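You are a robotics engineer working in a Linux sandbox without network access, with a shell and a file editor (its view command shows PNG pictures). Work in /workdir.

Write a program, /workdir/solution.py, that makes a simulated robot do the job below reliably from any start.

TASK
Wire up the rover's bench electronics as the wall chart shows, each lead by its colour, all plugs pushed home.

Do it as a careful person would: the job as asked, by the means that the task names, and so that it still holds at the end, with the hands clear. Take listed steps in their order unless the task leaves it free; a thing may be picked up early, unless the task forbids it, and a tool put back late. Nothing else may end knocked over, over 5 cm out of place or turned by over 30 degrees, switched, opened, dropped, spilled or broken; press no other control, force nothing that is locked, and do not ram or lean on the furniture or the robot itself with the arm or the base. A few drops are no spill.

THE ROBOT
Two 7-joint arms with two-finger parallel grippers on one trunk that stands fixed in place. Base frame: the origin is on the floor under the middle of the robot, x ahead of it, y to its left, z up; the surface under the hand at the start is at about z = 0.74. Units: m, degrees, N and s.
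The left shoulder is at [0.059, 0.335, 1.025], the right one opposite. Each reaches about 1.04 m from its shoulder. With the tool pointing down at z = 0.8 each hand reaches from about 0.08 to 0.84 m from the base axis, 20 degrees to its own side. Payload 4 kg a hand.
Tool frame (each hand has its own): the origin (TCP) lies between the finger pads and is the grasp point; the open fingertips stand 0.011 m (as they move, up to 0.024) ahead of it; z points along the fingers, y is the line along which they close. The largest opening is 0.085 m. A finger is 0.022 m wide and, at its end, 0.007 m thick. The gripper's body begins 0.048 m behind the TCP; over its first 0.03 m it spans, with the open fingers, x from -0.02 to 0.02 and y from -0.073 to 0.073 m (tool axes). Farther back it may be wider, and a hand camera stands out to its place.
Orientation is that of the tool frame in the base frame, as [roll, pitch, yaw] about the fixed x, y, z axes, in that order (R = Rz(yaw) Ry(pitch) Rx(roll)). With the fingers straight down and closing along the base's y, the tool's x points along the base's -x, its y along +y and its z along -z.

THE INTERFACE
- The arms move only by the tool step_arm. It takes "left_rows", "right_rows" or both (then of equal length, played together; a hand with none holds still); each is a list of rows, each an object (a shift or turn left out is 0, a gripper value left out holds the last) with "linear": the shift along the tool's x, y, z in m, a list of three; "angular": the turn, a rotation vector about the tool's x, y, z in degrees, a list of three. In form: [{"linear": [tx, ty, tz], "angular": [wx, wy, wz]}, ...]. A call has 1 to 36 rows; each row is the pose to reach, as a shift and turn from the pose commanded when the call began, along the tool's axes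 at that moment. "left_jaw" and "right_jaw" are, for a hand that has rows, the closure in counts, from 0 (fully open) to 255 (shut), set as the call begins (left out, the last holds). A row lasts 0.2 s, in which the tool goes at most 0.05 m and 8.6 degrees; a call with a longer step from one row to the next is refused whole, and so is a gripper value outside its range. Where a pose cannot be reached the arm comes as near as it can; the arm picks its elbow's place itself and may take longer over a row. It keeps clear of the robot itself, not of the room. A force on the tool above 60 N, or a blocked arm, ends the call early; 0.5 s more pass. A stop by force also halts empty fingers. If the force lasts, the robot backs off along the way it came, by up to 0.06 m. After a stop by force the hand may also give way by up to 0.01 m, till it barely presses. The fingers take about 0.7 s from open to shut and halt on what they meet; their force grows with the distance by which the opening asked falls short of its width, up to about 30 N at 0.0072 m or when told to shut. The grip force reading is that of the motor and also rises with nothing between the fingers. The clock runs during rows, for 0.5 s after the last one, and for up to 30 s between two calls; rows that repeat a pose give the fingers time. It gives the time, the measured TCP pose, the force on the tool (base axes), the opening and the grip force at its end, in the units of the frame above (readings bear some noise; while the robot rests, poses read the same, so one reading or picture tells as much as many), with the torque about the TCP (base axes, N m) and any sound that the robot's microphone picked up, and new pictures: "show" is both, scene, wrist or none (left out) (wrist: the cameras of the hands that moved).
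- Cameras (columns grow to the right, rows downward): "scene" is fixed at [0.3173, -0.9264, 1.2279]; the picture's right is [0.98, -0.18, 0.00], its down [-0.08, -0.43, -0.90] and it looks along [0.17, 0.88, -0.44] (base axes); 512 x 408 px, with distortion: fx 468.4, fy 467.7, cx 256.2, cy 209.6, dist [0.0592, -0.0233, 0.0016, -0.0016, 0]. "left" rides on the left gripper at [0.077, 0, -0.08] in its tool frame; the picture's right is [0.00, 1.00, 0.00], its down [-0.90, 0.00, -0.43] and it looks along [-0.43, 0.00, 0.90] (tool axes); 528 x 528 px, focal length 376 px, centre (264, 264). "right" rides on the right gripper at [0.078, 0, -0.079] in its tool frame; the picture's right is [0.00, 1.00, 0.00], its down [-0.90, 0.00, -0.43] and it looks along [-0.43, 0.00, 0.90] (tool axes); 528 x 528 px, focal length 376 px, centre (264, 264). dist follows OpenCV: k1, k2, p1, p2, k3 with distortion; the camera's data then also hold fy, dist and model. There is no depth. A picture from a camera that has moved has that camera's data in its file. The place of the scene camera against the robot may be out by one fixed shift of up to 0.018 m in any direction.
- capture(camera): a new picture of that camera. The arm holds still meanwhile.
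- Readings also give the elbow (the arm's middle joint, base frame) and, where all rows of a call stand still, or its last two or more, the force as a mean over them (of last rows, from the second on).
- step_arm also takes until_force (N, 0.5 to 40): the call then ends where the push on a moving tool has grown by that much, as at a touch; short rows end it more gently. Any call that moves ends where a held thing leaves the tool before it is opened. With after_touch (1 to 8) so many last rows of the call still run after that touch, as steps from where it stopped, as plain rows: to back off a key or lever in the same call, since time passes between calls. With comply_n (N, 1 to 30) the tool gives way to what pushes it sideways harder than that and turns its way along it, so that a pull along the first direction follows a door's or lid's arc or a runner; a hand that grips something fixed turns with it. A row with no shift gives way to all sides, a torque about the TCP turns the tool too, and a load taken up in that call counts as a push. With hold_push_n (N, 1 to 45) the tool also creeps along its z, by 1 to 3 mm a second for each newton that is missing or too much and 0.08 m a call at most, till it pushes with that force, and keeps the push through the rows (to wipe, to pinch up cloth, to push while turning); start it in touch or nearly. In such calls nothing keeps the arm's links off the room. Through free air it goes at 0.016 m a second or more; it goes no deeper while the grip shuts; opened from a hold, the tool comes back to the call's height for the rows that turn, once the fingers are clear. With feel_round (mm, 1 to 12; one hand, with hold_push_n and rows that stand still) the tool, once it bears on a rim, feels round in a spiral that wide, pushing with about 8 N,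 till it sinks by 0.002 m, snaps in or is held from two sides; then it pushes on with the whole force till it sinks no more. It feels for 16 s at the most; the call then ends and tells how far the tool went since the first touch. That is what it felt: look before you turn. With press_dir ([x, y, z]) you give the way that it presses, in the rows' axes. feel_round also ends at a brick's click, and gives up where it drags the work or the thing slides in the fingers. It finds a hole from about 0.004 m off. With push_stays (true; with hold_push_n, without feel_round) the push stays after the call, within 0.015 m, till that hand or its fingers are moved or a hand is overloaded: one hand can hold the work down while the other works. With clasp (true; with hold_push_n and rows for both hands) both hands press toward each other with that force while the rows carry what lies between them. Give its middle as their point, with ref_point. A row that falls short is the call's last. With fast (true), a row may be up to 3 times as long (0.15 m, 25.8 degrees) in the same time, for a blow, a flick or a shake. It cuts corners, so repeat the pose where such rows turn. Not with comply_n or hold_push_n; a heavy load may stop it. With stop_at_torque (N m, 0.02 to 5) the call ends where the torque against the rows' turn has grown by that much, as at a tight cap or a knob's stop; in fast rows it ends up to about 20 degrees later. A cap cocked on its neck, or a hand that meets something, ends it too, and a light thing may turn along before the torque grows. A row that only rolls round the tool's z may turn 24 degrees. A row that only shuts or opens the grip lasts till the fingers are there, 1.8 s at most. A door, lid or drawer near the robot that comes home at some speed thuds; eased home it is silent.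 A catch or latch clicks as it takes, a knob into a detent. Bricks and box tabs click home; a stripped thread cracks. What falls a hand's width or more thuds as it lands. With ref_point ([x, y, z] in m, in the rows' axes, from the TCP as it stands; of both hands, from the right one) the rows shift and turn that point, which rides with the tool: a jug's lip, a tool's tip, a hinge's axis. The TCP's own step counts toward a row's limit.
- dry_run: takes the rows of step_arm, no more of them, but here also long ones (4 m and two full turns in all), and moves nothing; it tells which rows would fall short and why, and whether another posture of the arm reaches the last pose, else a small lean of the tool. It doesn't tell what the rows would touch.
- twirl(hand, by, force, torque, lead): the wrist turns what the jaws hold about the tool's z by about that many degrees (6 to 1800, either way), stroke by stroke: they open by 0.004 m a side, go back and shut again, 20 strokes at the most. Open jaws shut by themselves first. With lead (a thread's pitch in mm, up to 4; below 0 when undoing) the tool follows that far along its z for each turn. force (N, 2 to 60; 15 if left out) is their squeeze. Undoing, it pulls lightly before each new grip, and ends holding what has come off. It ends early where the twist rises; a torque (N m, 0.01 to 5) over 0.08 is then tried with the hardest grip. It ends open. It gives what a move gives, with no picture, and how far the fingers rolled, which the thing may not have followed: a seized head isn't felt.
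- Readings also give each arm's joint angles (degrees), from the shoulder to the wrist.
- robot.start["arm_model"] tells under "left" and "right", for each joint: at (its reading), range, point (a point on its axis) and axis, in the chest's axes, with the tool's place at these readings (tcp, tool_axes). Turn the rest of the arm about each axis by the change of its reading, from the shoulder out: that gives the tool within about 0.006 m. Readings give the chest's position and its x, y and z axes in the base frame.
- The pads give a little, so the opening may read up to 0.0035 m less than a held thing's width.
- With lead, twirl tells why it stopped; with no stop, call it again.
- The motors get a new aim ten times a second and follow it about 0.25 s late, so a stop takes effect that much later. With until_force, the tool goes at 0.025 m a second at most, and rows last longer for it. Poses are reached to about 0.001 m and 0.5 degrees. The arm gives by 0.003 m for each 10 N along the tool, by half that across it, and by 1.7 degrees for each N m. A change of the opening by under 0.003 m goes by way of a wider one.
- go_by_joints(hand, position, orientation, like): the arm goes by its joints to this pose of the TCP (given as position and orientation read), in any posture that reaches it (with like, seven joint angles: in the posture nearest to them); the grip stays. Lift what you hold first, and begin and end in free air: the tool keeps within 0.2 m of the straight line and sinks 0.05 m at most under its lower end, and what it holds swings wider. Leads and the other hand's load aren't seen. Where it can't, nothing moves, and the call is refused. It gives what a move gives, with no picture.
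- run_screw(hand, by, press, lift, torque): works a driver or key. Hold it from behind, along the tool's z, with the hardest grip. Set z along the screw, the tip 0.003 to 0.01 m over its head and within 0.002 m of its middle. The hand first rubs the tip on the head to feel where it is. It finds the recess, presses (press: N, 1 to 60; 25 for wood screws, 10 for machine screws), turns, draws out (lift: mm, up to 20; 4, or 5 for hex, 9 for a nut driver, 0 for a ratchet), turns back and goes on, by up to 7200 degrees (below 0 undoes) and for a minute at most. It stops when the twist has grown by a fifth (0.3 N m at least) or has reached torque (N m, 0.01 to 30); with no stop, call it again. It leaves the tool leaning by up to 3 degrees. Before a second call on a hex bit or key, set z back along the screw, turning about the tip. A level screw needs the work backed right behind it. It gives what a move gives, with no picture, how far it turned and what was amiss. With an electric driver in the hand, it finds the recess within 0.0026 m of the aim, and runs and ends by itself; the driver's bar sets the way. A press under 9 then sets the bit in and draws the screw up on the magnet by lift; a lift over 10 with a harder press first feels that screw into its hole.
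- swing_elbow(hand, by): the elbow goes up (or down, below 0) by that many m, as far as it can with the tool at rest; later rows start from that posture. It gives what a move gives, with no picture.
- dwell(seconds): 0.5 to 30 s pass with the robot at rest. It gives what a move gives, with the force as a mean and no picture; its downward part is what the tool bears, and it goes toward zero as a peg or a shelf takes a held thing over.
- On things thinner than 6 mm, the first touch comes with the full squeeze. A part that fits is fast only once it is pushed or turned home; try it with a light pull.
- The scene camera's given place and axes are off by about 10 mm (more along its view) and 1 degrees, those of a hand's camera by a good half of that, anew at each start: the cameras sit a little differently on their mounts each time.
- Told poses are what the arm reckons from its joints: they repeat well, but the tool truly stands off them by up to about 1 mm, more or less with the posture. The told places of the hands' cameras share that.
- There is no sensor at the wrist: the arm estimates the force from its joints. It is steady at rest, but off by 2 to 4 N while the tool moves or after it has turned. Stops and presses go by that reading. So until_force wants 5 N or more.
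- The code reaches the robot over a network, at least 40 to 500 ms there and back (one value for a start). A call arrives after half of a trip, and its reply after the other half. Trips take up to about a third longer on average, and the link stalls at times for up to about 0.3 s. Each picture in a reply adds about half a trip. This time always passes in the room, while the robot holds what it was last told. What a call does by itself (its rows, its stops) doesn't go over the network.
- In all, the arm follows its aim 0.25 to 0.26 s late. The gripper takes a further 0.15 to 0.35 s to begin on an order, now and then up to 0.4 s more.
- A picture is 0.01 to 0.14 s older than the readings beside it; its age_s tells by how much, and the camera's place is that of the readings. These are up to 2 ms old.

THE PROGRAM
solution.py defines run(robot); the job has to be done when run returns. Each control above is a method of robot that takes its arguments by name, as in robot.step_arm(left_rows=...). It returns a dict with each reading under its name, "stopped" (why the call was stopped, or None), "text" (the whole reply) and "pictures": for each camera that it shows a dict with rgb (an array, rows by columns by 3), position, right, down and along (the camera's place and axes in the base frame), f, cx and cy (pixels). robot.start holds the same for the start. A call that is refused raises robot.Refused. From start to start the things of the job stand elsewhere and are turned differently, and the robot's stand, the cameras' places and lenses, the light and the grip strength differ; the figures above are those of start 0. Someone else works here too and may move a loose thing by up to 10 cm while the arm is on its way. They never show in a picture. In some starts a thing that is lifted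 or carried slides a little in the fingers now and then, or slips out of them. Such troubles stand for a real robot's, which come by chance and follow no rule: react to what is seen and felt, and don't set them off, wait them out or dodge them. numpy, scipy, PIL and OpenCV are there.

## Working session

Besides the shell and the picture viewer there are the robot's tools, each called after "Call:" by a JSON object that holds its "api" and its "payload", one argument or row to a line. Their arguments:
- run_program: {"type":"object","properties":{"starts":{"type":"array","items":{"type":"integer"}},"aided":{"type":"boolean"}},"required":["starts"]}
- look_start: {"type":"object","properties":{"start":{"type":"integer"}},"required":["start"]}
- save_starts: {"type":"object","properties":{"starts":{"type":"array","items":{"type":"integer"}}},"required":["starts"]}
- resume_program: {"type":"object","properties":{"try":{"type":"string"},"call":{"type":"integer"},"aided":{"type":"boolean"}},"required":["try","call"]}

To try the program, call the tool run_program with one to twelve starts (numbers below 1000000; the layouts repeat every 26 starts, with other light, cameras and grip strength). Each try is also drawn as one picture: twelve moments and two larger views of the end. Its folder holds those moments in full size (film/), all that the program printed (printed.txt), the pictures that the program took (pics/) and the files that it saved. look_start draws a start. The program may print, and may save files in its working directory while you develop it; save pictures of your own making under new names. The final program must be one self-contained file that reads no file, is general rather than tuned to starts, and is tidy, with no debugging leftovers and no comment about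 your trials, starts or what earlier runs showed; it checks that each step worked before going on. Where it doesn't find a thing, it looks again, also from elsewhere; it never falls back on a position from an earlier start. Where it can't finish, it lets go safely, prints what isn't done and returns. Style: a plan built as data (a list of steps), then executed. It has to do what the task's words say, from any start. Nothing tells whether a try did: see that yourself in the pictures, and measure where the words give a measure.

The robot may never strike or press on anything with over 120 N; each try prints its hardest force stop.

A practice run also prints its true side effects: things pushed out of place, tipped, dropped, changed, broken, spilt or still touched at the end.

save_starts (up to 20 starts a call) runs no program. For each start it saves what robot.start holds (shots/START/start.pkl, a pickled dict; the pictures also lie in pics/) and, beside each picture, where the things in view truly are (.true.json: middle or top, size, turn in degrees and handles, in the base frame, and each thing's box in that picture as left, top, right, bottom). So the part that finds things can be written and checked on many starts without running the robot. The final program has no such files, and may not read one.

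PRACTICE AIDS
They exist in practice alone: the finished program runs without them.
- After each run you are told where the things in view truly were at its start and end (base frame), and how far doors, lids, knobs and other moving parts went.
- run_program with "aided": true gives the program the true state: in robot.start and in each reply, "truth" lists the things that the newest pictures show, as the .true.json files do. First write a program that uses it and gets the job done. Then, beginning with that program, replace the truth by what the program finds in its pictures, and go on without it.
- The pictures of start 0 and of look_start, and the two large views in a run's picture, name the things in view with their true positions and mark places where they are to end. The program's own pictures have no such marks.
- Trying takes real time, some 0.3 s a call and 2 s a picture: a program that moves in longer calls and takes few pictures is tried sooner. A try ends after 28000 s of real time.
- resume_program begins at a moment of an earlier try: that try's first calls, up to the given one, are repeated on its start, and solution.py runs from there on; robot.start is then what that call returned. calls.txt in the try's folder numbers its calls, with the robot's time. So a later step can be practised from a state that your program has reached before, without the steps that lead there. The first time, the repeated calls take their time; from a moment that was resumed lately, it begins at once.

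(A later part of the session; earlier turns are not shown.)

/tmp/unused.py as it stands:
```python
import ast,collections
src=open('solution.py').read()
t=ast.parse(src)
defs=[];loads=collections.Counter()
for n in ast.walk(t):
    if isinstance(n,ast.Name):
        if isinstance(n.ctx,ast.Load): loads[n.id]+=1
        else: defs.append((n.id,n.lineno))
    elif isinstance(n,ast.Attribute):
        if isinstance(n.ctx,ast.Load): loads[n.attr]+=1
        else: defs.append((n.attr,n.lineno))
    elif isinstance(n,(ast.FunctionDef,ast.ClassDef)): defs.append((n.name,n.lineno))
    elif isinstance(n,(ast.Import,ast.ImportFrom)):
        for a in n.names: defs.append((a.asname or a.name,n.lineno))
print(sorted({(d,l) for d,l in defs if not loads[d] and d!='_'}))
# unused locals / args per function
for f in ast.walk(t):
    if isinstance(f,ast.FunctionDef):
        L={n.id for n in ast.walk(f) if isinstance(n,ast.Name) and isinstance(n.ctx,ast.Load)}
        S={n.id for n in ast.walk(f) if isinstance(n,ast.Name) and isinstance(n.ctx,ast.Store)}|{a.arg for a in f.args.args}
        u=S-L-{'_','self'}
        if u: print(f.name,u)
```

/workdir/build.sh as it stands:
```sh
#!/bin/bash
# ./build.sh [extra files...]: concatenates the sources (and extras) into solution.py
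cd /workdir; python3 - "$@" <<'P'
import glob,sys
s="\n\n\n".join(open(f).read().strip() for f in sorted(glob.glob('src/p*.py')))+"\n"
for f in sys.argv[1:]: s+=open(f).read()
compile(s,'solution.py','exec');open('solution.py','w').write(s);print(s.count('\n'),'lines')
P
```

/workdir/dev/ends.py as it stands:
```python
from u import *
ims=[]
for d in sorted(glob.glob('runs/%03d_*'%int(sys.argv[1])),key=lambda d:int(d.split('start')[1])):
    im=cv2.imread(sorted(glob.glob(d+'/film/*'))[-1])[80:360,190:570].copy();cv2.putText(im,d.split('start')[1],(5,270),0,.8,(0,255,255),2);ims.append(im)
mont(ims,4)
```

Call:
{"api": "run_program", "payload": {
  "starts": [54,55,56,57]
}}

```text
start 54: the program ran to its end; ended at 1019 s after 398 calls; force stops 0; side effects: none; picture: runs/024_start54/film.png
truly, at the start (base frame, m): purple patch lead middle [0.436, 0.461, 0.743]; purple plug middle [0.55, 0.466, 0.748], turned 72.0 degrees; purple plug middle [0.525, 0.39, 0.748], turned 72.0 degrees; orange patch lead middle [0.372, 0.234, 0.742]; orange plug middle [0.457, 0.31, 0.748], turned 111.0 degrees; orange plug middle [0.487, 0.235, 0.748], turned 111.0 degrees; red patch lead middle [0.469, 0.161, 0.743]; red plug middle [0.583, 0.173, 0.748], turned 74.0 degrees; red plug middle [0.562, 0.095, 0.748], turned 77.0 degrees; yellow patch lead middle [0.433, 0.02, 0.743]; yellow plug middle [0.544, 0.045, 0.748], turned 82.0 degrees; yellow plug middle [0.533, -0.034, 0.748], turned 82.0 degrees; blue patch lead middle [0.416, -0.123, 0.743]; blue plug middle [0.523, -0.079, 0.747], turned 92.0 degrees; blue plug middle [0.526, -0.159, 0.747], turned 92.0 degrees; green patch lead middle [0.412, -0.28, 0.743]
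truly, at the end (base frame, m): purple patch lead middle [0.696, 0.419, 0.899]; purple plug middle [0.684, 0.373, 0.791], turned -110.0 degrees; purple plug middle [0.684, 0.465, 0.795], turned -140.0 degrees; orange patch lead middle [0.642, 0.185, 0.858]; orange plug middle [0.684, 0.075, 0.791], turned -46.0 degrees; orange plug middle [0.683, 0.317, 0.792], turned -70.0 degrees; red patch lead middle [0.743, 0.182, 0.825]; red plug middle [0.684, 0.127, 0.791], turned -69.0 degrees; red plug middle [0.684, 0.22, 0.8], turned -70.0 degrees; yellow patch lead middle [0.74, -0.004, 0.838]; yellow plug middle [0.684, -0.058, 0.791], turned -90.0 degrees; yellow plug middle [0.683, 0.023, 0.792], turned -179.0 degrees; blue patch lead middle [0.701, -0.171, 0.899]; blue plug middle [0.684, -0.246, 0.799], turned -90.0 degrees; blue plug middle [0.684, -0.11, 0.79], turned -90.0 degrees; green patch lead middle [0.689, -0.22, 0.897]
All plugs are home.

start 55: the program ran to its end; ended at 1314 s after 506 calls; force stops 0; side effects: none; picture: runs/024_start55/film.png
truly, at the start (base frame, m): purple patch lead middle [0.484, 0.351, 0.743]; purple plug middle [0.592, 0.388, 0.748], turned 89.0 degrees; purple plug middle [0.59, 0.308, 0.748], turned 89.0 degrees; orange patch lead middle [0.374, 0.119, 0.742]; orange plug middle [0.467, 0.185, 0.748], turned 105.0 degrees; orange plug middle [0.488, 0.108, 0.748], turned 105.0 degrees; red patch lead middle [0.422, -0.024, 0.743]; red plug middle [0.525, 0.023, 0.748], turned 94.0 degrees; red plug middle [0.531, -0.057, 0.748], turned 94.0 degrees; yellow patch lead middle [0.415, -0.167, 0.743]; yellow plug middle [0.519, -0.121, 0.748], turned 93.0 degrees; yellow plug middle [0.524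, -0.201, 0.748], turned 93.0 degrees; blue patch lead middle [0.455, -0.31, 0.743]; blue plug middle [0.549, -0.243, 0.747], turned 105.0 degrees; blue plug middle [0.57, -0.32, 0.747], turned 105.0 degrees; green patch lead middle [0.352, -0.381, 0.74]
truly, at the end (base frame, m): purple patch lead middle [0.711, 0.228, 0.868]; purple plug middle [0.684, 0.223, 0.791], turned -70.0 degrees; purple plug middle [0.684, 0.315, 0.795], turned -69.0 degrees; orange patch lead middle [0.682, 0.038, 0.874]; orange plug middle [0.684, -0.075, 0.791], turned -90.0 degrees; orange plug middle [0.684, 0.167, 0.791], turned 109.0 degrees; red patch lead middle [0.699, 0.022, 0.901]; red plug middle [0.684, -0.023, 0.791], turned 0.0 degrees; red plug middle [0.684, 0.07, 0.8], turned -90.0 degrees; yellow patch lead middle [0.738, -0.149, 0.857]; yellow plug middle [0.684, -0.208, 0.791], turned -109.0 degrees; yellow plug middle [0.684, -0.127, 0.791], turned -90.0 degrees; blue patch lead middle [0.678, -0.359, 0.803]; blue plug middle [0.684, -0.396, 0.799], turned -89.0 degrees; blue plug middle [0.684, -0.26, 0.79], turned 91.0 degrees; green patch lead middle [0.7, -0.376, 0.898]
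All plugs are home.

start 56: the program ran to its end; ended at 901 s after 362 calls; force stops 0; side effects: none; picture: runs/024_start56/film.png
truly, at the start (base frame, m): purple patch lead middle [0.453, 0.246, 0.743]; purple plug middle [0.56, 0.287, 0.748], turned 91.0 degrees; purple plug middle [0.56, 0.207, 0.748], turned 91.0 degrees; orange patch lead middle [0.358, 0.192, 0.741]; orange plug middle [0.469, 0.216, 0.748], turned 82.0 degrees; orange plug middle [0.458, 0.137, 0.748], turned 82.0 degrees; red patch lead middle [0.444, 0.078, 0.743]; red plug middle [0.554, 0.119, 0.748], turned 87.0 degrees; red plug middle [0.549, 0.039, 0.748], turned 87.0 degrees; yellow patch lead middle [0.471, -0.063, 0.743]; yellow plug middle [0.581, -0.033, 0.748], turned 85.0 degrees; yellow plug middle [0.574, -0.113, 0.748], turned 85.0 degrees; blue patch lead middle [0.406, -0.207, 0.743]; blue plug middle [0.515, -0.168, 0.747], turned 89.0 degrees; blue plug middle [0.514, -0.248, 0.747], turned 89.0 degrees; green patch lead middle [0.487, -0.489, 0.743]
truly, at the end (base frame, m): purple patch lead middle [0.732, 0.304, 0.878]; purple plug middle [0.683, 0.273, 0.792], turned -69.0 degrees; purple plug middle [0.684, 0.365, 0.795], turned -70.0 degrees; orange patch lead middle [0.681, 0.094, 0.88]; orange plug middle [0.684, -0.025, 0.791], turned 180.0 degrees; orange plug middle [0.683, 0.217, 0.792], turned -70.0 degrees; red patch lead middle [0.698, 0.078, 0.902]; red plug middle [0.683, 0.027, 0.792], turned 0.0 degrees; red plug middle [0.683, 0.12, 0.801], turned -90.0 degrees; yellow patch lead middle [0.74, -0.109, 0.847]; yellow plug middle [0.684, -0.158, 0.791], turned -91.0 degrees; yellow plug middle [0.684, -0.077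, 0.791], turned -180.0 degrees; blue patch lead middle [0.731, -0.298, 0.875]; blue plug middle [0.683, -0.346, 0.799], turned -90.0 degrees; blue plug middle [0.684, -0.21, 0.79], turned -91.0 degrees; green patch lead middle [0.7, -0.346, 0.898]
All plugs are home.

start 57: the program ran to its end; ended at 1101 s after 407 calls; force stops 0; side effects: none; picture: runs/024_start57/film.png
truly, at the start (base frame, m): purple patch lead middle [0.414, 0.288, 0.743]; purple plug middle [0.511, 0.349, 0.748], turned 102.0 degrees; purple plug middle [0.527, 0.271, 0.748], turned 102.0 degrees; orange patch lead middle [0.406, 0.124, 0.743]; orange plug middle [0.487, 0.189, 0.748], turned 119.0 degrees; orange plug middle [0.526, 0.119, 0.748], turned 119.0 degrees; red patch lead middle [0.372, 0.027, 0.743]; red plug middle [0.478, 0.068, 0.748], turned 91.0 degrees; red plug middle [0.479, -0.012, 0.748], turned 91.0 degrees; yellow patch lead middle [0.366, -0.144, 0.743]; yellow plug middle [0.466, -0.085, 0.748], turned 102.0 degrees; yellow plug middle [0.476, -0.162, 0.748], turned 101.0 degrees; blue patch lead middle [0.364, -0.248, 0.744]; blue plug middle [0.482, -0.247, 0.747], turned 71.0 degrees; blue plug middle [0.447, -0.328, 0.747], turned 65.0 degrees; green patch lead middle [0.289, -0.445, 0.738]
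truly, at the end (base frame, m): purple plug middle [0.633, 0.315, 0.796], turned -71.0 degrees; orange patch lead middle [0.671, 0.039, 0.841]; orange plug middle [0.634, -0.075, 0.791], turned 0.0 degrees; orange plug middle [0.634, 0.167, 0.791], turned -90.0 degrees; red patch lead middle [0.692, 0.026, 0.822]; red plug middle [0.633, -0.023, 0.792], turned 0.0 degrees; red plug middle [0.634, 0.07, 0.8], turned -90.0 degrees; yellow plug middle [0.633, -0.208, 0.792], turned -20.0 degrees; yellow plug middle [0.634, -0.127, 0.791], turned -91.0 degrees; blue patch lead middle [0.637, -0.339, 0.901]; blue plug middle [0.634, -0.26, 0.79], turned -90.0 degrees; green patch lead middle [0.635, -0.402, 0.898]; green plug middle [0.633, -0.464, 0.799], turned -89.0 degrees
All plugs are home.
```

```bash
cd /workdir && ./py -W ignore dev/t32.py 24; ./py dev/ends.py 24
```

```text
== 54 1018 | y OK REGRIP16@116 pop@116 OK OK  | p OK OK  | r OK OK pop@375 REGRIP16@423 pop@423 OK REGRIP0@447 WIDTH@447  | o OK REGRIP16@504 pop@504 OK OK  | b D28/29+6 OK OK  | g OK lay lay OK  | r pop@881 lay OK  | o OK  | - All plugs are home.@1018 
== 55 1314 | - 11 sockets found@14  | y OK REGRIP16@111 pop@111 OK OK  | p OK lay OK pop@277 REGRIP18@323 NOHOME@436 lay  | r OK OK  | o D27/29+6 OK OK  | b OK REGRIP18@724 pop@724 OK lay lay lay AWK@856 lay lay lay AWK@1002 REGRIP18@1014 pop@1014 OK OK  | g OK OK  | p lay OK  | - All plugs are home.@1314 
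== 56 900 | y OK REGRIP16@89 pop@89 OK OK  | r OK OK  | o OK OK pop@299 REGRIP16@346 pop@346 OK REGRIP0@378 WIDTH@378  | p OK REGRIP16@443 pop@443 OK OK  | b D19/29+6 OK NOGRIP@617 NOGRIP@623 REGRIP18@640 pop@640 OK lay OK  | g OK OK  | o OK  | - All plugs are home.@900 
== 57 1101 | y OK REGRIP16@130 pop@130 OK OK  | p OK OK  | r OK OK pop@383 REGRIP16@433 pop@433 OK REGRIP0@459 WIDTH@459  | o OK REGRIP16@515 pop@515 OK OK  | b D26/27+6 OK lay lay lay AWK@804 OK  | g OK lay OK  | r NOGRIP@1005 NOGRIP@1012 REGRIP16@1034 pop@1034 OK OK  | - All plugs are home.@1101 
```

View /workdir/v/a.jpg

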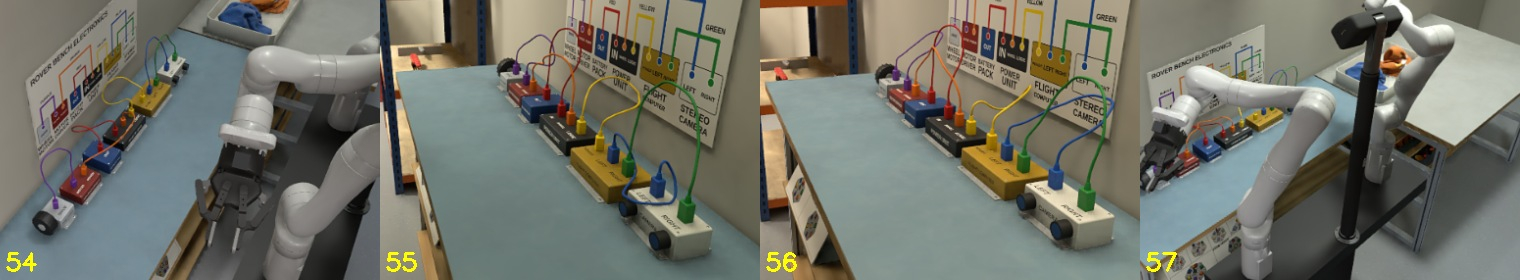

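```bash
cd /workdir && ./build.sh && python3 /tmp/unused.py; awk 'length>100' solution.py; grep -nE "open\(|pickle|truth|start [0-9]|TODO|debug" solution.py; sed -n '/    def unhook/,/    def plug_in/p;/    def insert(/,/    def press_home/p;/    def replug/,/    def secure/p;/^def execute/,$p' solution.py
```

```text
1684 lines
[('__init__', 203), ('__init__', 679), ('__init__', 778), ('__init__', 833), ('__init__', 877), ('__init__', 1284)]
order_leads {'attempt'}
inspect {'attempt'}
withdraw {'attempt'}
    def unhook(self, upper, lower, attempt):
        """Lift the upper lead's plug back over the lower lead, and check that they are apart."""
        if self.bench.of(upper, True) or self.bench.of(lower, True):
            return
        for moved in (False, True):
            plugs, views = self.find_plugs(upper, attempt)
            ends, more = self.find_plugs(lower, attempt)
            views += more + self.look_at(np.mean([end.along(-0.13) for end in ends], 0))
            crossings = self.bench.crossings(views)
            if not {(upper, lower), (lower, upper)} <= crossings.keys():
                return
            if moved or len(ends) < 2:
                raise Setback(f"the {upper} and {lower} leads are still hooked together")
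            plug = min(plugs, key=lambda p: np.linalg.norm(p.middle - crossings[upper, lower]))
            places = partial(swung_between, ends=ends, pivot=crossings[lower, upper])
            move = self.reach_for([plug], views, attempt, places)
            self.close_on(move)
            self.carry(move)
            self.last_seen[upper] = [other.middle for other in plugs if other is not plug]
            self.lay_down(move)

    def plug_in(self, colour, count, attempt):
    def insert(self, move, held):
        """Line the plug up over its socket, press it in and let go."""
        arm, socket, bench = move.arm, move.goal, self.bench
        above = Z * (held.shape.tip + 0.004)
        self.check_grip(arm, held)
        held, seen_at = fit_held(replace(held, match=0), arm.view()), arm.pose
        seat = seat_pose(held, seen_at, socket, move.yaw, bench.yaw)
        # Coming from high above draws up a cable that may have got under the plug.
        for start in (way_in(seat)[1], drawn_back(seat, 0, 0.12, 20)):
            view = arm.view_from([start, shifted(seat, above)], stride=0.015)
            held, seen_at = fit_held(held.carried(seen_at, arm.pose), view), arm.pose
            seat = seat_pose(held, seen_at, socket, move.yaw, bench.yaw)
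            arm.follow([shifted(seat, above)])
            self.check_grip(arm, held)
            if self.press_home(arm, seat, socket):
                break
            arm.follow([shifted(arm.pose, above)], stride=0.012)
        else:
            arm.follow(way_in(seat)[::-1], stride=0.012)
            raise Setback(f"the {held.colour} plug did not go home")
        socket.filled, socket.spin, self.carrying = True, move.spin, None
        self.leave_socket(arm)

    def press_home(self, arm, seat, socket):
    def replug(self, socket):
        """Put a plug in afresh; this also gets a loose other end out of an awkward place."""
        taken = [spot for colour, spots in self.last_seen.items() if colour != socket.colour
                 for spot in spots]
        move, approach = choose_replug(self.arms, socket, taken, self.bench)
        arm = self.take_out(move.arm)
        approach()
        arm.follow(move.entry(), stride=0.03, **arm.jaw(move.opening))
        self.close_on(move)
        socket.filled = False
        self.last_seen[socket.colour] = [move.landing]
        self.insert(move, self.carry(move))

    def secure(self, colour, attempt):
def execute(plan, job):
    """Carry out the steps; whether all of them worked."""
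    failed = False
    for step in plan:
        for attempt in range(step.tries):
            try:
                if attempt or failed:
                    job.recover()
                step.action(attempt)
                break
            except Setback as setback:
                print(f"{step.name}: {setback}")
        else:
            failed = True
    return not failed


def lead_steps(job, colour):
    unhooking = [Step(f"unhook the {upper} lead", partial(job.unhook, upper, lower))
                 for upper, lower in job.hooks if lower == colour]
    return unhooking + [
        Step(f"plug in one {colour} end", partial(job.plug_in, colour, 1), tries=5),
        Step(f"plug in the other {colour} end", partial(job.plug_in, colour, 2), tries=6),
        Step(f"secure the plugs near the {colour} lead", partial(job.secure, colour))]


def run(robot):
    job = Job(robot)
    preparation = [Step("find the sockets", job.survey), Step("look over the mat", job.scan_mat),
                   Step("read the chart", job.read_chart), Step("find the leads", job.order_leads)]
    if not all(execute([step], job) for step in preparation):
        print("Not done: no lead is plugged in.")
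        return
    wiring = [step for colour in job.order for step in lead_steps(job, colour)]
    check = [Step("check the sockets", job.inspect)]
    clear = [Step("take the hands away", job.withdraw)]
    # A step with nothing left to do does nothing, so the later rounds only mend what came loose.
    execute(wiring + check + wiring + clear + wiring + clear, job)
    job.report()
```

Call:
{"api": "run_program", "payload": {
  "starts": [106,107,108,109,59,62,90,91,92,93,95,98]
}}

```text
start 106: the program ran to its end; ended at 656 s after 264 calls; force stops 0; side effects: none; picture: runs/025_start106/film.png
truly, at the start (base frame, m): purple patch lead middle [0.436, 0.461, 0.743]; purple plug middle [0.55, 0.466, 0.748], turned 72.0 degrees; purple plug middle [0.525, 0.39, 0.748], turned 72.0 degrees; orange patch lead middle [0.372, 0.235, 0.742]; orange plug middle [0.456, 0.31, 0.748], turned 111.0 degrees; orange plug middle [0.487, 0.235, 0.748], turned 111.0 degrees; red patch lead middle [0.469, 0.161, 0.743]; red plug middle [0.583, 0.173, 0.748], turned 74.0 degrees; red plug middle [0.562, 0.096, 0.748], turned 77.0 degrees; yellow patch lead middle [0.433, 0.02, 0.743]; yellow plug middle [0.544, 0.045, 0.748], turned 82.0 degrees; yellow plug middle [0.533, -0.034, 0.748], turned 82.0 degrees; blue patch lead middle [0.416, -0.123, 0.743]; blue plug middle [0.523, -0.078, 0.747], turned 92.0 degrees; blue plug middle [0.526, -0.158, 0.747], turned 92.0 degrees; green patch lead middle [0.412, -0.28, 0.743]
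truly, at the end (base frame, m): purple patch lead middle [0.698, 0.42, 0.899]; purple plug middle [0.684, 0.373, 0.791], turned -110.0 degrees; purple plug middle [0.684, 0.465, 0.795], turned -140.0 degrees; orange patch lead middle [0.691, 0.193, 0.882]; orange plug middle [0.684, 0.075, 0.791], turned -90.0 degrees; orange plug middle [0.684, 0.317, 0.791], turned -69.0 degrees; red patch lead middle [0.692, 0.173, 0.903]; red plug middle [0.683, 0.127, 0.792], turned -49.0 degrees; red plug middle [0.683, 0.22, 0.8], turned -140.0 degrees; yellow patch lead middle [0.693, -0.017, 0.897]; yellow plug middle [0.684, -0.058, 0.791], turned -91.0 degrees; yellow plug middle [0.684, 0.023, 0.791], turned 179.0 degrees; blue patch lead middle [0.678, -0.176, 0.901]; blue plug middle [0.684, -0.246, 0.799], turned -91.0 degrees; blue plug middle [0.683, -0.11, 0.79], turned -91.0 degrees; green patch lead middle [0.684, -0.21, 0.89]
All plugs are home.

start 107: the program ran to its end; ended at 734 s after 307 calls; force stops 0; side effects: none; picture: runs/025_start107/film.png
truly, at the start (base frame, m): purple patch lead middle [0.484, 0.351, 0.743]; purple plug middle [0.592, 0.388, 0.748], turned 89.0 degrees; purple plug middle [0.59, 0.308, 0.748], turned 89.0 degrees; orange patch lead middle [0.374, 0.119, 0.742]; orange plug middle [0.467, 0.185, 0.748], turned 105.0 degrees; orange plug middle [0.488, 0.108, 0.748], turned 105.0 degrees; red patch lead middle [0.422, -0.024, 0.743]; red plug middle [0.525, 0.023, 0.748], turned 94.0 degrees; red plug middle [0.531, -0.057, 0.748], turned 94.0 degrees; yellow patch lead middle [0.415, -0.167, 0.743]; yellow plug middle [0.519, -0.121, 0.748], turned 93.0 degrees; yellow plug middle [0.524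, -0.201, 0.748], turned 93.0 degrees; blue patch lead middle [0.455, -0.31, 0.743]; blue plug middle [0.549, -0.243, 0.747], turned 105.0 degrees; blue plug middle [0.57, -0.32, 0.747], turned 105.0 degrees; green patch lead middle [0.352, -0.381, 0.74]
truly, at the end (base frame, m): purple patch lead middle [0.712, 0.258, 0.888]; purple plug middle [0.683, 0.223, 0.792], turned 21.0 degrees; purple plug middle [0.684, 0.315, 0.795], turned -70.0 degrees; orange patch lead middle [0.691, 0.044, 0.882]; orange plug middle [0.684, -0.074, 0.791], turned -90.0 degrees; orange plug middle [0.683, 0.167, 0.791], turned -69.0 degrees; red patch lead middle [0.706, 0.022, 0.899]; red plug middle [0.684, -0.023, 0.791], turned -2.0 degrees; red plug middle [0.684, 0.07, 0.8], turned -90.0 degrees; yellow patch lead middle [0.696, -0.168, 0.896]; yellow plug middle [0.683, -0.207, 0.792], turned -110.0 degrees; yellow plug middle [0.684, -0.127, 0.791], turned 180.0 degrees; blue patch lead middle [0.679, -0.339, 0.9]; blue plug middle [0.684, -0.396, 0.799], turned -89.0 degrees; blue plug middle [0.684, -0.26, 0.79], turned -90.0 degrees; green patch lead middle [0.68, -0.371, 0.897]
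plug in the other blue end: stopped in row 14 (right hand): the held thing left the tool; the commanded pose is now the measured one
All plugs are home.

start 108: the program ran to its end; ended at 587 s after 241 calls; force stops 0; side effects: none; picture: runs/025_start108/film.png
truly, at the start (base frame, m): purple patch lead middle [0.453, 0.246, 0.743]; purple plug middle [0.56, 0.287, 0.748], turned 91.0 degrees; purple plug middle [0.56, 0.207, 0.748], turned 91.0 degrees; orange patch lead middle [0.358, 0.192, 0.741]; orange plug middle [0.469, 0.216, 0.748], turned 82.0 degrees; orange plug middle [0.458, 0.137, 0.748], turned 82.0 degrees; red patch lead middle [0.444, 0.078, 0.743]; red plug middle [0.554, 0.119, 0.748], turned 87.0 degrees; red plug middle [0.549, 0.039, 0.748], turned 87.0 degrees; yellow patch lead middle [0.471, -0.063, 0.743]; yellow plug middle [0.581, -0.033, 0.748], turned 85.0 degrees; yellow plug middle [0.574, -0.113, 0.748], turned 85.0 degrees; blue patch lead middle [0.406, -0.207, 0.743]; blue plug middle [0.515, -0.168, 0.747], turned 89.0 degrees; blue plug middle [0.514, -0.248, 0.747], turned 89.0 degrees; green patch lead middle [0.487, -0.489, 0.743]
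truly, at the end (base frame, m): purple patch lead middle [0.704, 0.301, 0.894]; purple plug middle [0.683, 0.274, 0.792], turned -130.0 degrees; purple plug middle [0.683, 0.365, 0.795], turned -49.0 degrees; orange patch lead middle [0.683, 0.082, 0.826]; orange plug middle [0.683, -0.025, 0.792], turned -90.0 degrees; orange plug middle [0.683, 0.217, 0.792], turned -70.0 degrees; red patch lead middle [0.7, 0.078, 0.901]; red plug middle [0.683, 0.027, 0.792], turned 0.0 degrees; red plug middle [0.683, 0.12, 0.801], turned -90.0 degrees; yellow patch lead middle [0.685, -0.12, 0.898]; yellow plug middle [0.683, -0.158, 0.792], turned -90.0 degrees; yellow plug middle [0.683, -0.077, 0.791], turned 179.0 degrees; blue patch lead middle [0.695, -0.291, 0.899]; blue plug middle [0.684, -0.346, 0.799], turned -89.0 degrees; blue plug middle [0.684, -0.209, 0.79], turned -90.0 degrees; green patch lead middle [0.692, -0.344, 0.899]
All plugs are home.

start 109: the program ran to its end; ended at 822 s after 295 calls; force stops 0; side effects: none; picture: runs/025_start109/film.png
truly, at the start (base frame, m): purple patch lead middle [0.414, 0.289, 0.743]; purple plug middle [0.511, 0.349, 0.748], turned 102.0 degrees; purple plug middle [0.527, 0.271, 0.748], turned 102.0 degrees; orange patch lead middle [0.406, 0.125, 0.743]; orange plug middle [0.487, 0.189, 0.748], turned 119.0 degrees; orange plug middle [0.526, 0.12, 0.748], turned 119.0 degrees; red patch lead middle [0.372, 0.027, 0.743]; red plug middle [0.478, 0.068, 0.748], turned 91.0 degrees; red plug middle [0.479, -0.012, 0.748], turned 91.0 degrees; yellow patch lead middle [0.366, -0.144, 0.743]; yellow plug middle [0.466, -0.085, 0.748], turned 102.0 degrees; yellow plug middle [0.476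, -0.162, 0.748], turned 101.0 degrees; blue patch lead middle [0.364, -0.248, 0.744]; blue plug middle [0.482, -0.247, 0.747], turned 71.0 degrees; blue plug middle [0.447, -0.328, 0.747], turned 65.0 degrees; green patch lead middle [0.289, -0.445, 0.738]
truly, at the end (base frame, m): purple patch lead middle [0.656, 0.265, 0.894]; purple plug middle [0.633, 0.223, 0.792], turned 21.0 degrees; purple plug middle [0.634, 0.315, 0.795], turned -70.0 degrees; orange patch lead middle [0.65, 0.044, 0.877]; orange plug middle [0.633, -0.075, 0.792], turned 1.0 degrees; orange plug middle [0.633, 0.167, 0.791], turned -89.0 degrees; red patch lead middle [0.666, 0.025, 0.894]; red plug middle [0.634, -0.023, 0.791], turned 0.0 degrees; red plug middle [0.633, 0.07, 0.801], turned -69.0 degrees; yellow patch lead middle [0.649, -0.173, 0.897]; yellow plug middle [0.634, -0.207, 0.791], turned -41.0 degrees; yellow plug middle [0.634, -0.127, 0.791], turned -88.0 degrees; blue patch lead middle [0.63, -0.312, 0.899]; blue plug middle [0.634, -0.396, 0.799], turned -90.0 degrees; blue plug middle [0.634, -0.26, 0.79], turned -91.0 degrees; green patch lead middle [0.63, -0.402, 0.898]
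plug in the other blue end: stopped in row 13 (right hand): the held thing left the tool; the commanded pose is now the measured one
All plugs are home.

start 59: the program ran to its end; ended at 531 s after 225 calls; force stops 0; side effects: none; picture: runs/025_start59/film.png
truly, at the start (base frame, m): purple patch lead middle [0.51, 0.296, 0.743]; purple plug middle [0.6, 0.366, 0.748], turned 107.0 degrees; purple plug middle [0.624, 0.289, 0.748], turned 107.0 degrees; orange patch lead middle [0.514, 0.128, 0.743]; orange plug middle [0.601, 0.201, 0.748], turned 110.0 degrees; orange plug middle [0.628, 0.126, 0.748], turned 110.0 degrees; red patch lead middle [0.515, 0.009, 0.743]; red plug middle [0.617, 0.06, 0.748], turned 96.0 degrees; red plug middle [0.626, -0.02, 0.748], turned 96.0 degrees; yellow patch lead middle [0.503, -0.143, 0.743]; yellow plug middle [0.612, -0.109, 0.748], turned 87.0 degrees; yellow plug middle [0.608, -0.189, 0.748], turned 87.0 degrees; blue patch lead middle [0.397, -0.181, 0.739]; blue plug middle [0.509, -0.152, 0.748], turned 85.0 degrees; blue plug middle [0.5, -0.232, 0.747], turned 84.0 degrees; green patch lead middle [0.526, -0.523, 0.743]
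truly, at the end (base frame, m): purple patch lead middle [0.757, 0.267, 0.894]; purple plug middle [0.733, 0.223, 0.792], turned 21.0 degrees; purple plug middle [0.733, 0.315, 0.795], turned -70.0 degrees; orange patch lead middle [0.745, 0.049, 0.881]; orange plug middle [0.734, -0.075, 0.791], turned 1.0 degrees; orange plug middle [0.733, 0.167, 0.791], turned -70.0 degrees; red patch lead middle [0.759, 0.025, 0.898]; red plug middle [0.734, -0.023, 0.791], turned 0.0 degrees; red plug middle [0.733, 0.07, 0.801], turned -90.0 degrees; yellow patch lead middle [0.739, -0.17, 0.897]; yellow plug middle [0.733, -0.208, 0.791], turned -110.0 degrees; yellow plug middle [0.733, -0.127, 0.791], turned -180.0 degrees; blue patch lead middle [0.755, -0.318, 0.897]; blue plug middle [0.734, -0.396, 0.799], turned -90.0 degrees; blue plug middle [0.734, -0.26, 0.79], turned -90.0 degrees; green patch lead middle [0.744, -0.39, 0.9]
All plugs are home.

start 62: the program ran to its end; ended at 671 s after 278 calls; force stops 0; side effects: none; picture: runs/025_start62/film.png
truly, at the start (base frame, m): purple patch lead middle [0.399, 0.381, 0.743]; purple plug middle [0.487, 0.454, 0.748], turned 109.0 degrees; purple plug middle [0.513, 0.378, 0.748], turned 109.0 degrees; orange patch lead middle [0.354, 0.268, 0.741]; orange plug middle [0.467, 0.259, 0.748], turned 65.0 degrees; orange plug middle [0.434, 0.187, 0.748], turned 65.0 degrees; red patch lead middle [0.446, 0.107, 0.743]; red plug middle [0.558, 0.13, 0.748], turned 81.0 degrees; red plug middle [0.546, 0.051, 0.748], turned 82.0 degrees; yellow patch lead middle [0.455, -0.022, 0.743]; yellow plug middle [0.563, 0.014, 0.748], turned 88.0 degrees; yellow plug middle [0.561, -0.066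, 0.748], turned 88.0 degrees; blue patch lead middle [0.457, -0.169, 0.743]; blue plug middle [0.561, -0.119, 0.747], turned 95.0 degrees; blue plug middle [0.569, -0.199, 0.747], turned 95.0 degrees; green patch lead middle [0.389, -0.345, 0.743]
truly, at the end (base frame, m): purple patch lead middle [0.697, 0.367, 0.899]; purple plug middle [0.684, 0.323, 0.791], turned -110.0 degrees; purple plug middle [0.683, 0.415, 0.795], turned -159.0 degrees; orange patch lead middle [0.687, 0.144, 0.882]; orange plug middle [0.683, 0.025, 0.792], turned -90.0 degrees; orange plug middle [0.684, 0.267, 0.791], turned -70.0 degrees; red patch lead middle [0.705, 0.126, 0.898]; red plug middle [0.684, 0.077, 0.791], turned 0.0 degrees; red plug middle [0.684, 0.17, 0.8], turned -70.0 degrees; yellow patch lead middle [0.699, -0.072, 0.896]; yellow plug middle [0.684, -0.107, 0.791], turned -42.0 degrees; yellow plug middle [0.684, -0.027, 0.791], turned -70.0 degrees; blue patch lead middle [0.677, -0.222, 0.901]; blue plug middle [0.684, -0.296, 0.799], turned -91.0 degrees; blue plug middle [0.683, -0.16, 0.79], turned -91.0 degrees; green patch lead middle [0.677, -0.299, 0.898]
plug in one yellow end: something is in the way beside the yellow plug
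All plugs are home.

start 90: the program ran to its end; ended at 574 s after 257 calls; force stops 0; side effects: none; picture: runs/025_start90/film.png
truly, at the start (base frame, m): purple patch lead middle [0.425, 0.406, 0.743]; purple plug middle [0.539, 0.41, 0.748], turned 72.0 degrees; purple plug middle [0.514, 0.334, 0.748], turned 72.0 degrees; orange patch lead middle [0.401, 0.198, 0.743]; orange plug middle [0.484, 0.276, 0.748], turned 113.0 degrees; orange plug middle [0.515, 0.202, 0.748], turned 113.0 degrees; red patch lead middle [0.407, 0.076, 0.743]; red plug middle [0.505, 0.134, 0.748], turned 101.0 degrees; red plug middle [0.519, 0.055, 0.748], turned 98.0 degrees; yellow patch lead middle [0.443, -0.031, 0.743]; yellow plug middle [0.553, 0.001, 0.748], turned 85.0 degrees; yellow plug middle [0.546, -0.079, 0.748], turned 85.0 degrees; blue patch lead middle [0.368, -0.148, 0.742]; blue plug middle [0.483, -0.141, 0.747], turned 73.0 degrees; blue plug middle [0.46, -0.217, 0.747], turned 73.0 degrees; green patch lead middle [0.471, -0.325, 0.743]
truly, at the end (base frame, m): purple patch lead middle [0.7, 0.371, 0.899]; purple plug middle [0.684, 0.323, 0.791], turned -111.0 degrees; purple plug middle [0.683, 0.415, 0.795], turned -141.0 degrees; orange patch lead middle [0.692, 0.144, 0.882]; orange plug middle [0.684, 0.025, 0.791], turned -90.0 degrees; orange plug middle [0.684, 0.267, 0.791], turned -70.0 degrees; red patch lead middle [0.711, 0.122, 0.896]; red plug middle [0.684, 0.077, 0.791], turned 0.0 degrees; red plug middle [0.684, 0.17, 0.8], turned -70.0 degrees; yellow patch lead middle [0.69, -0.069, 0.897]; yellow plug middle [0.683, -0.108, 0.792], turned -90.0 degrees; yellow plug middle [0.684, -0.027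, 0.791], turned -180.0 degrees; blue patch lead middle [0.68, -0.21, 0.898]; blue plug middle [0.684, -0.296, 0.799], turned -91.0 degrees; blue plug middle [0.684, -0.16, 0.79], turned -90.0 degrees; green patch lead middle [0.672, -0.291, 0.899]
All plugs are home.

start 91: the program ran to its end; ended at 663 s after 276 calls; force stops 0; side effects: none; picture: runs/025_start91/film.png
truly, at the start (base frame, m): purple patch lead middle [0.485, 0.418, 0.743]; purple plug middle [0.596, 0.39, 0.748], turned 56.0 degrees; purple plug middle [0.551, 0.324, 0.748], turned 56.0 degrees; orange patch lead middle [0.456, 0.205, 0.743]; orange plug middle [0.569, 0.219, 0.748], turned 77.0 degrees; orange plug middle [0.551, 0.141, 0.748], turned 77.0 degrees; red patch lead middle [0.471, 0.056, 0.743]; red plug middle [0.576, 0.099, 0.748], turned 92.0 degrees; red plug middle [0.579, 0.019, 0.748], turned 92.0 degrees; yellow patch lead middle [0.471, -0.101, 0.743]; yellow plug middle [0.579, -0.063, 0.748], turned 89.0 degrees; yellow plug middle [0.577, -0.143, 0.748], turned 89.0 degrees; blue patch lead middle [0.402, -0.289, 0.743]; blue plug middle [0.501, -0.229, 0.747], turned 101.0 degrees; blue plug middle [0.516, -0.307, 0.747], turned 101.0 degrees; green patch lead middle [0.419, -0.414, 0.743]
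truly, at the end (base frame, m): purple patch lead middle [0.69, 0.267, 0.9]; purple plug middle [0.683, 0.223, 0.791], turned -50.0 degrees; purple plug middle [0.684, 0.315, 0.795], turned -160.0 degrees; orange patch lead middle [0.693, 0.05, 0.882]; orange plug middle [0.683, -0.075, 0.792], turned 1.0 degrees; orange plug middle [0.683, 0.167, 0.792], turned -90.0 degrees; red patch lead middle [0.708, 0.023, 0.898]; red plug middle [0.684, -0.023, 0.791], turned 0.0 degrees; red plug middle [0.683, 0.07, 0.8], turned -90.0 degrees; yellow patch lead middle [0.685, -0.171, 0.897]; yellow plug middle [0.683, -0.207, 0.792], turned -110.0 degrees; yellow plug middle [0.683, -0.127, 0.791], turned -180.0 degrees; blue patch lead middle [0.679, -0.316, 0.9]; blue plug middle [0.684, -0.396, 0.799], turned -90.0 degrees; blue plug middle [0.683, -0.26, 0.79], turned -91.0 degrees; green patch lead middle [0.678, -0.37, 0.897]
All plugs are home.

start 92: the program ran to its end; ended at 662 s after 278 calls; force stops 0; side effects: none; picture: runs/025_start92/film.png
truly, at the start (base frame, m): purple patch lead middle [0.419, 0.26, 0.743]; purple plug middle [0.519, 0.312, 0.748], turned 97.0 degrees; purple plug middle [0.53, 0.235, 0.748], turned 92.0 degrees; orange patch lead middle [0.433, 0.149, 0.743]; orange plug middle [0.548, 0.161, 0.748], turned 73.0 degrees; orange plug middle [0.525, 0.084, 0.748], turned 74.0 degrees; red patch lead middle [0.422, 0.015, 0.743]; red plug middle [0.536, 0.008, 0.748], turned 66.0 degrees; red plug middle [0.503, -0.065, 0.748], turned 66.0 degrees; yellow patch lead middle [0.404, -0.141, 0.743]; yellow plug middle [0.517, -0.123, 0.748], turned 79.0 degrees; yellow plug middle [0.501, -0.201, 0.748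], turned 79.0 degrees; blue patch lead middle [0.458, -0.352, 0.743]; blue plug middle [0.556, -0.291, 0.747], turned 102.0 degrees; blue plug middle [0.572, -0.369, 0.747], turned 102.0 degrees; green patch lead middle [0.48, -0.518, 0.743]
truly, at the end (base frame, m): purple patch lead middle [0.712, 0.218, 0.892]; purple plug middle [0.684, 0.173, 0.791], turned 20.0 degrees; purple plug middle [0.684, 0.265, 0.795], turned -70.0 degrees; orange patch lead middle [0.692, -0.001, 0.883]; orange plug middle [0.683, -0.125, 0.792], turned -1.0 degrees; orange plug middle [0.683, 0.117, 0.792], turned -90.0 degrees; red patch lead middle [0.709, -0.032, 0.898]; red plug middle [0.684, -0.073, 0.791], turned -90.0 degrees; red plug middle [0.683, 0.02, 0.801], turned -179.0 degrees; yellow patch lead middle [0.696, -0.211, 0.897]; yellow plug middle [0.684, -0.258, 0.791], turned -110.0 degrees; yellow plug middle [0.683, -0.177, 0.792], turned -110.0 degrees; blue patch lead middle [0.677, -0.369, 0.9]; blue plug middle [0.684, -0.446, 0.799], turned -90.0 degrees; blue plug middle [0.683, -0.31, 0.79], turned -90.0 degrees; green patch lead middle [0.676, -0.42, 0.897]
All plugs are home.

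start 93: the program ran to its end; ended at 717 s after 291 calls; force stops 0; side effects: none; picture: runs/025_start93/film.png
truly, at the start (base frame, m): purple patch lead middle [0.323, 0.303, 0.742]; purple plug middle [0.435, 0.322, 0.748], turned 79.0 degrees; purple plug middle [0.42, 0.243, 0.748], turned 79.0 degrees; orange patch lead middle [0.383, 0.186, 0.743]; orange plug middle [0.492, 0.22, 0.748], turned 87.0 degrees; orange plug middle [0.488, 0.14, 0.748], turned 87.0 degrees; red patch lead middle [0.377, 0.026, 0.743]; red plug middle [0.49, 0.04, 0.748], turned 76.0 degrees; red plug middle [0.471, -0.038, 0.748], turned 76.0 degrees; yellow patch lead middle [0.408, -0.143, 0.743]; yellow plug middle [0.522, -0.139, 0.748], turned 71.0 degrees; yellow plug middle [0.497, -0.215, 0.748], turned 71.0 degrees; blue patch lead middle [0.307, -0.188, 0.741]; blue plug middle [0.42, -0.162, 0.748], turned 83.0 degrees; blue plug middle [0.408, -0.242, 0.747], turned 82.0 degrees; green patch lead middle [0.366, -0.486, 0.743]
truly, at the end (base frame, m): purple patch lead middle [0.653, 0.257, 0.896]; purple plug middle [0.633, 0.224, 0.792], turned -40.0 degrees; purple plug middle [0.633, 0.315, 0.796], turned -70.0 degrees; orange patch lead middle [0.644, 0.049, 0.882]; orange plug middle [0.634, -0.075, 0.791], turned 0.0 degrees; orange plug middle [0.633, 0.167, 0.791], turned -69.0 degrees; red patch lead middle [0.663, 0.017, 0.896]; red plug middle [0.634, -0.023, 0.791], turned -90.0 degrees; red plug middle [0.633, 0.07, 0.801], turned -179.0 degrees; yellow patch lead middle [0.646, -0.169, 0.896]; yellow plug middle [0.634, -0.208, 0.791], turned -110.0 degrees; yellow plug middle [0.634, -0.127, 0.791], turned -180.0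 degrees; blue patch lead middle [0.629, -0.311, 0.898]; blue plug middle [0.634, -0.396, 0.799], turned -90.0 degrees; blue plug middle [0.634, -0.26, 0.79], turned -90.0 degrees; green patch lead middle [0.623, -0.398, 0.898]
All plugs are home.

start 95: the program ran to its end; ended at 620 s after 261 calls; force stops 0; side effects: none; picture: runs/025_start95/film.png
truly, at the start (base frame, m): purple patch lead middle [0.385, 0.29, 0.743]; purple plug middle [0.484, 0.358, 0.748], turned 108.0 degrees; purple plug middle [0.493, 0.273, 0.748], turned 105.0 degrees; orange patch lead middle [0.459, 0.201, 0.743]; orange plug middle [0.573, 0.211, 0.748], turned 76.0 degrees; orange plug middle [0.552, 0.134, 0.748], turned 74.0 degrees; red patch lead middle [0.4, 0.002, 0.744]; red plug middle [0.514, 0.018, 0.748], turned 76.0 degrees; red plug middle [0.495, -0.064, 0.748], turned 77.0 degrees; yellow patch lead middle [0.449, -0.047, 0.743]; yellow plug middle [0.562, -0.066, 0.748], turned 61.0 degrees; yellow plug middle [0.522, -0.136, 0.748], turned 61.0 degrees; blue patch lead middle [0.391, -0.26, 0.743]; blue plug middle [0.5, -0.22, 0.747], turned 92.0 degrees; blue plug middle [0.498, -0.298, 0.747], turned 86.0 degrees; green patch lead middle [0.419, -0.373, 0.743]
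truly, at the end (base frame, m): purple patch lead middle [0.715, 0.268, 0.89]; purple plug middle [0.683, 0.223, 0.792], turned 21.0 degrees; purple plug middle [0.683, 0.315, 0.795], turned -70.0 degrees; orange patch lead middle [0.694, 0.049, 0.882]; orange plug middle [0.683, -0.075, 0.792], turned 1.0 degrees; orange plug middle [0.683, 0.167, 0.791], turned -69.0 degrees; red patch lead middle [0.712, 0.027, 0.897]; red plug middle [0.684, -0.023, 0.791], turned -90.0 degrees; red plug middle [0.683, 0.07, 0.801], turned -157.0 degrees; yellow patch lead middle [0.694, -0.168, 0.897]; yellow plug middle [0.684, -0.208, 0.791], turned -111.0 degrees; yellow plug middle [0.683, -0.127, 0.792], turned 179.0 degrees; blue patch lead middle [0.687, -0.34, 0.899]; blue plug middle [0.684, -0.396, 0.799], turned -90.0 degrees; blue plug middle [0.684, -0.259, 0.79], turned -91.0 degrees; green patch lead middle [0.685, -0.376, 0.9]
All plugs are home.

start 98: the program ran to its end; ended at 567 s after 239 calls; force stops 0; side effects: none; picture: runs/025_start98/film.png
truly, at the start (base frame, m): purple patch lead middle [0.395, 0.226, 0.739]; purple plug middle [0.478, 0.304, 0.748], turned 113.0 degrees; purple plug middle [0.509, 0.23, 0.748], turned 113.0 degrees; orange patch lead middle [0.511, 0.146, 0.743]; orange plug middle [0.59, 0.228, 0.748], turned 116.0 degrees; orange plug middle [0.625, 0.156, 0.748], turned 116.0 degrees; red patch lead middle [0.512, 0.002, 0.743]; red plug middle [0.604, 0.069, 0.748], turned 105.0 degrees; red plug middle [0.625, -0.008, 0.748], turned 105.0 degrees; yellow patch lead middle [0.499, -0.08, 0.745]; yellow plug middle [0.609, -0.048, 0.748], turned 85.0 degrees; yellow plug middle [0.603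, -0.128, 0.748], turned 85.0 degrees; blue patch lead middle [0.463, -0.184, 0.743]; blue plug middle [0.579, -0.192, 0.747], turned 66.0 degrees; blue plug middle [0.546, -0.265, 0.747], turned 66.0 degrees; green patch lead middle [0.495, -0.429, 0.743]
truly, at the end (base frame, m): purple patch lead middle [0.765, 0.317, 0.89]; purple plug middle [0.733, 0.273, 0.792], turned 20.0 degrees; purple plug middle [0.733, 0.365, 0.795], turned -70.0 degrees; orange patch lead middle [0.735, 0.093, 0.883]; orange plug middle [0.733, -0.025, 0.792], turned -89.0 degrees; orange plug middle [0.733, 0.217, 0.792], turned -70.0 degrees; red patch lead middle [0.752, 0.075, 0.899]; red plug middle [0.733, 0.027, 0.791], turned 0.0 degrees; red plug middle [0.733, 0.12, 0.8], turned -69.0 degrees; yellow patch lead middle [0.74, -0.121, 0.897]; yellow plug middle [0.734, -0.158, 0.791], turned -111.0 degrees; yellow plug middle [0.733, -0.077, 0.791], turned 180.0 degrees; blue patch lead middle [0.735, -0.264, 0.9]; blue plug middle [0.734, -0.346, 0.799], turned -90.0 degrees; blue plug middle [0.733, -0.21, 0.79], turned -90.0 degrees; green patch lead middle [0.735, -0.339, 0.9]
All plugs are home.
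```

```bash
cd /workdir && cp solution.py v/solution_025.py && ./py dev/ends.py 25
```

```text
(no output)
```

View /workdir/v/a.jpg

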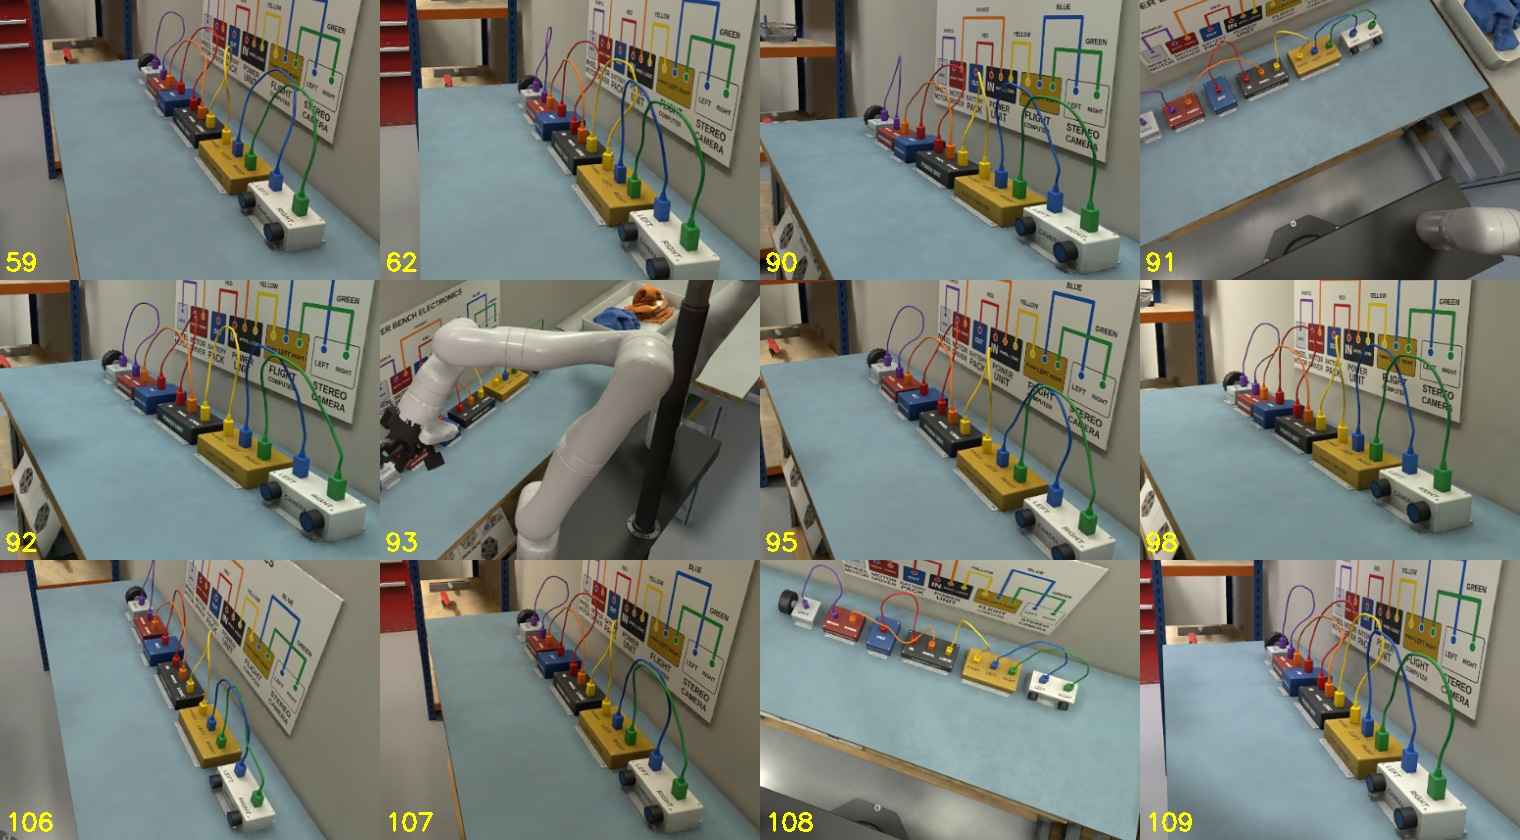

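```bash
cd /workdir && cmp solution.py v/solution_025.py && echo same && cat dev/last.py && ./py dev/last.py 25 93
```

```text
same
from u import *
# last.py run start... : the hand camera's pictures of the closing look along the row
ims=[]
for st in sys.argv[2:]:
    for f in sorted(glob.glob('runs/%03d_start%s/pics/*.png'%(int(sys.argv[1]),st)))[-6::2]:
        im=cv2.imread(f)[:380].copy();cv2.putText(im,st,(5,370),0,.8,(0,255,255),2);ims.append(im)
mont(ims,3,scale=.75)
```

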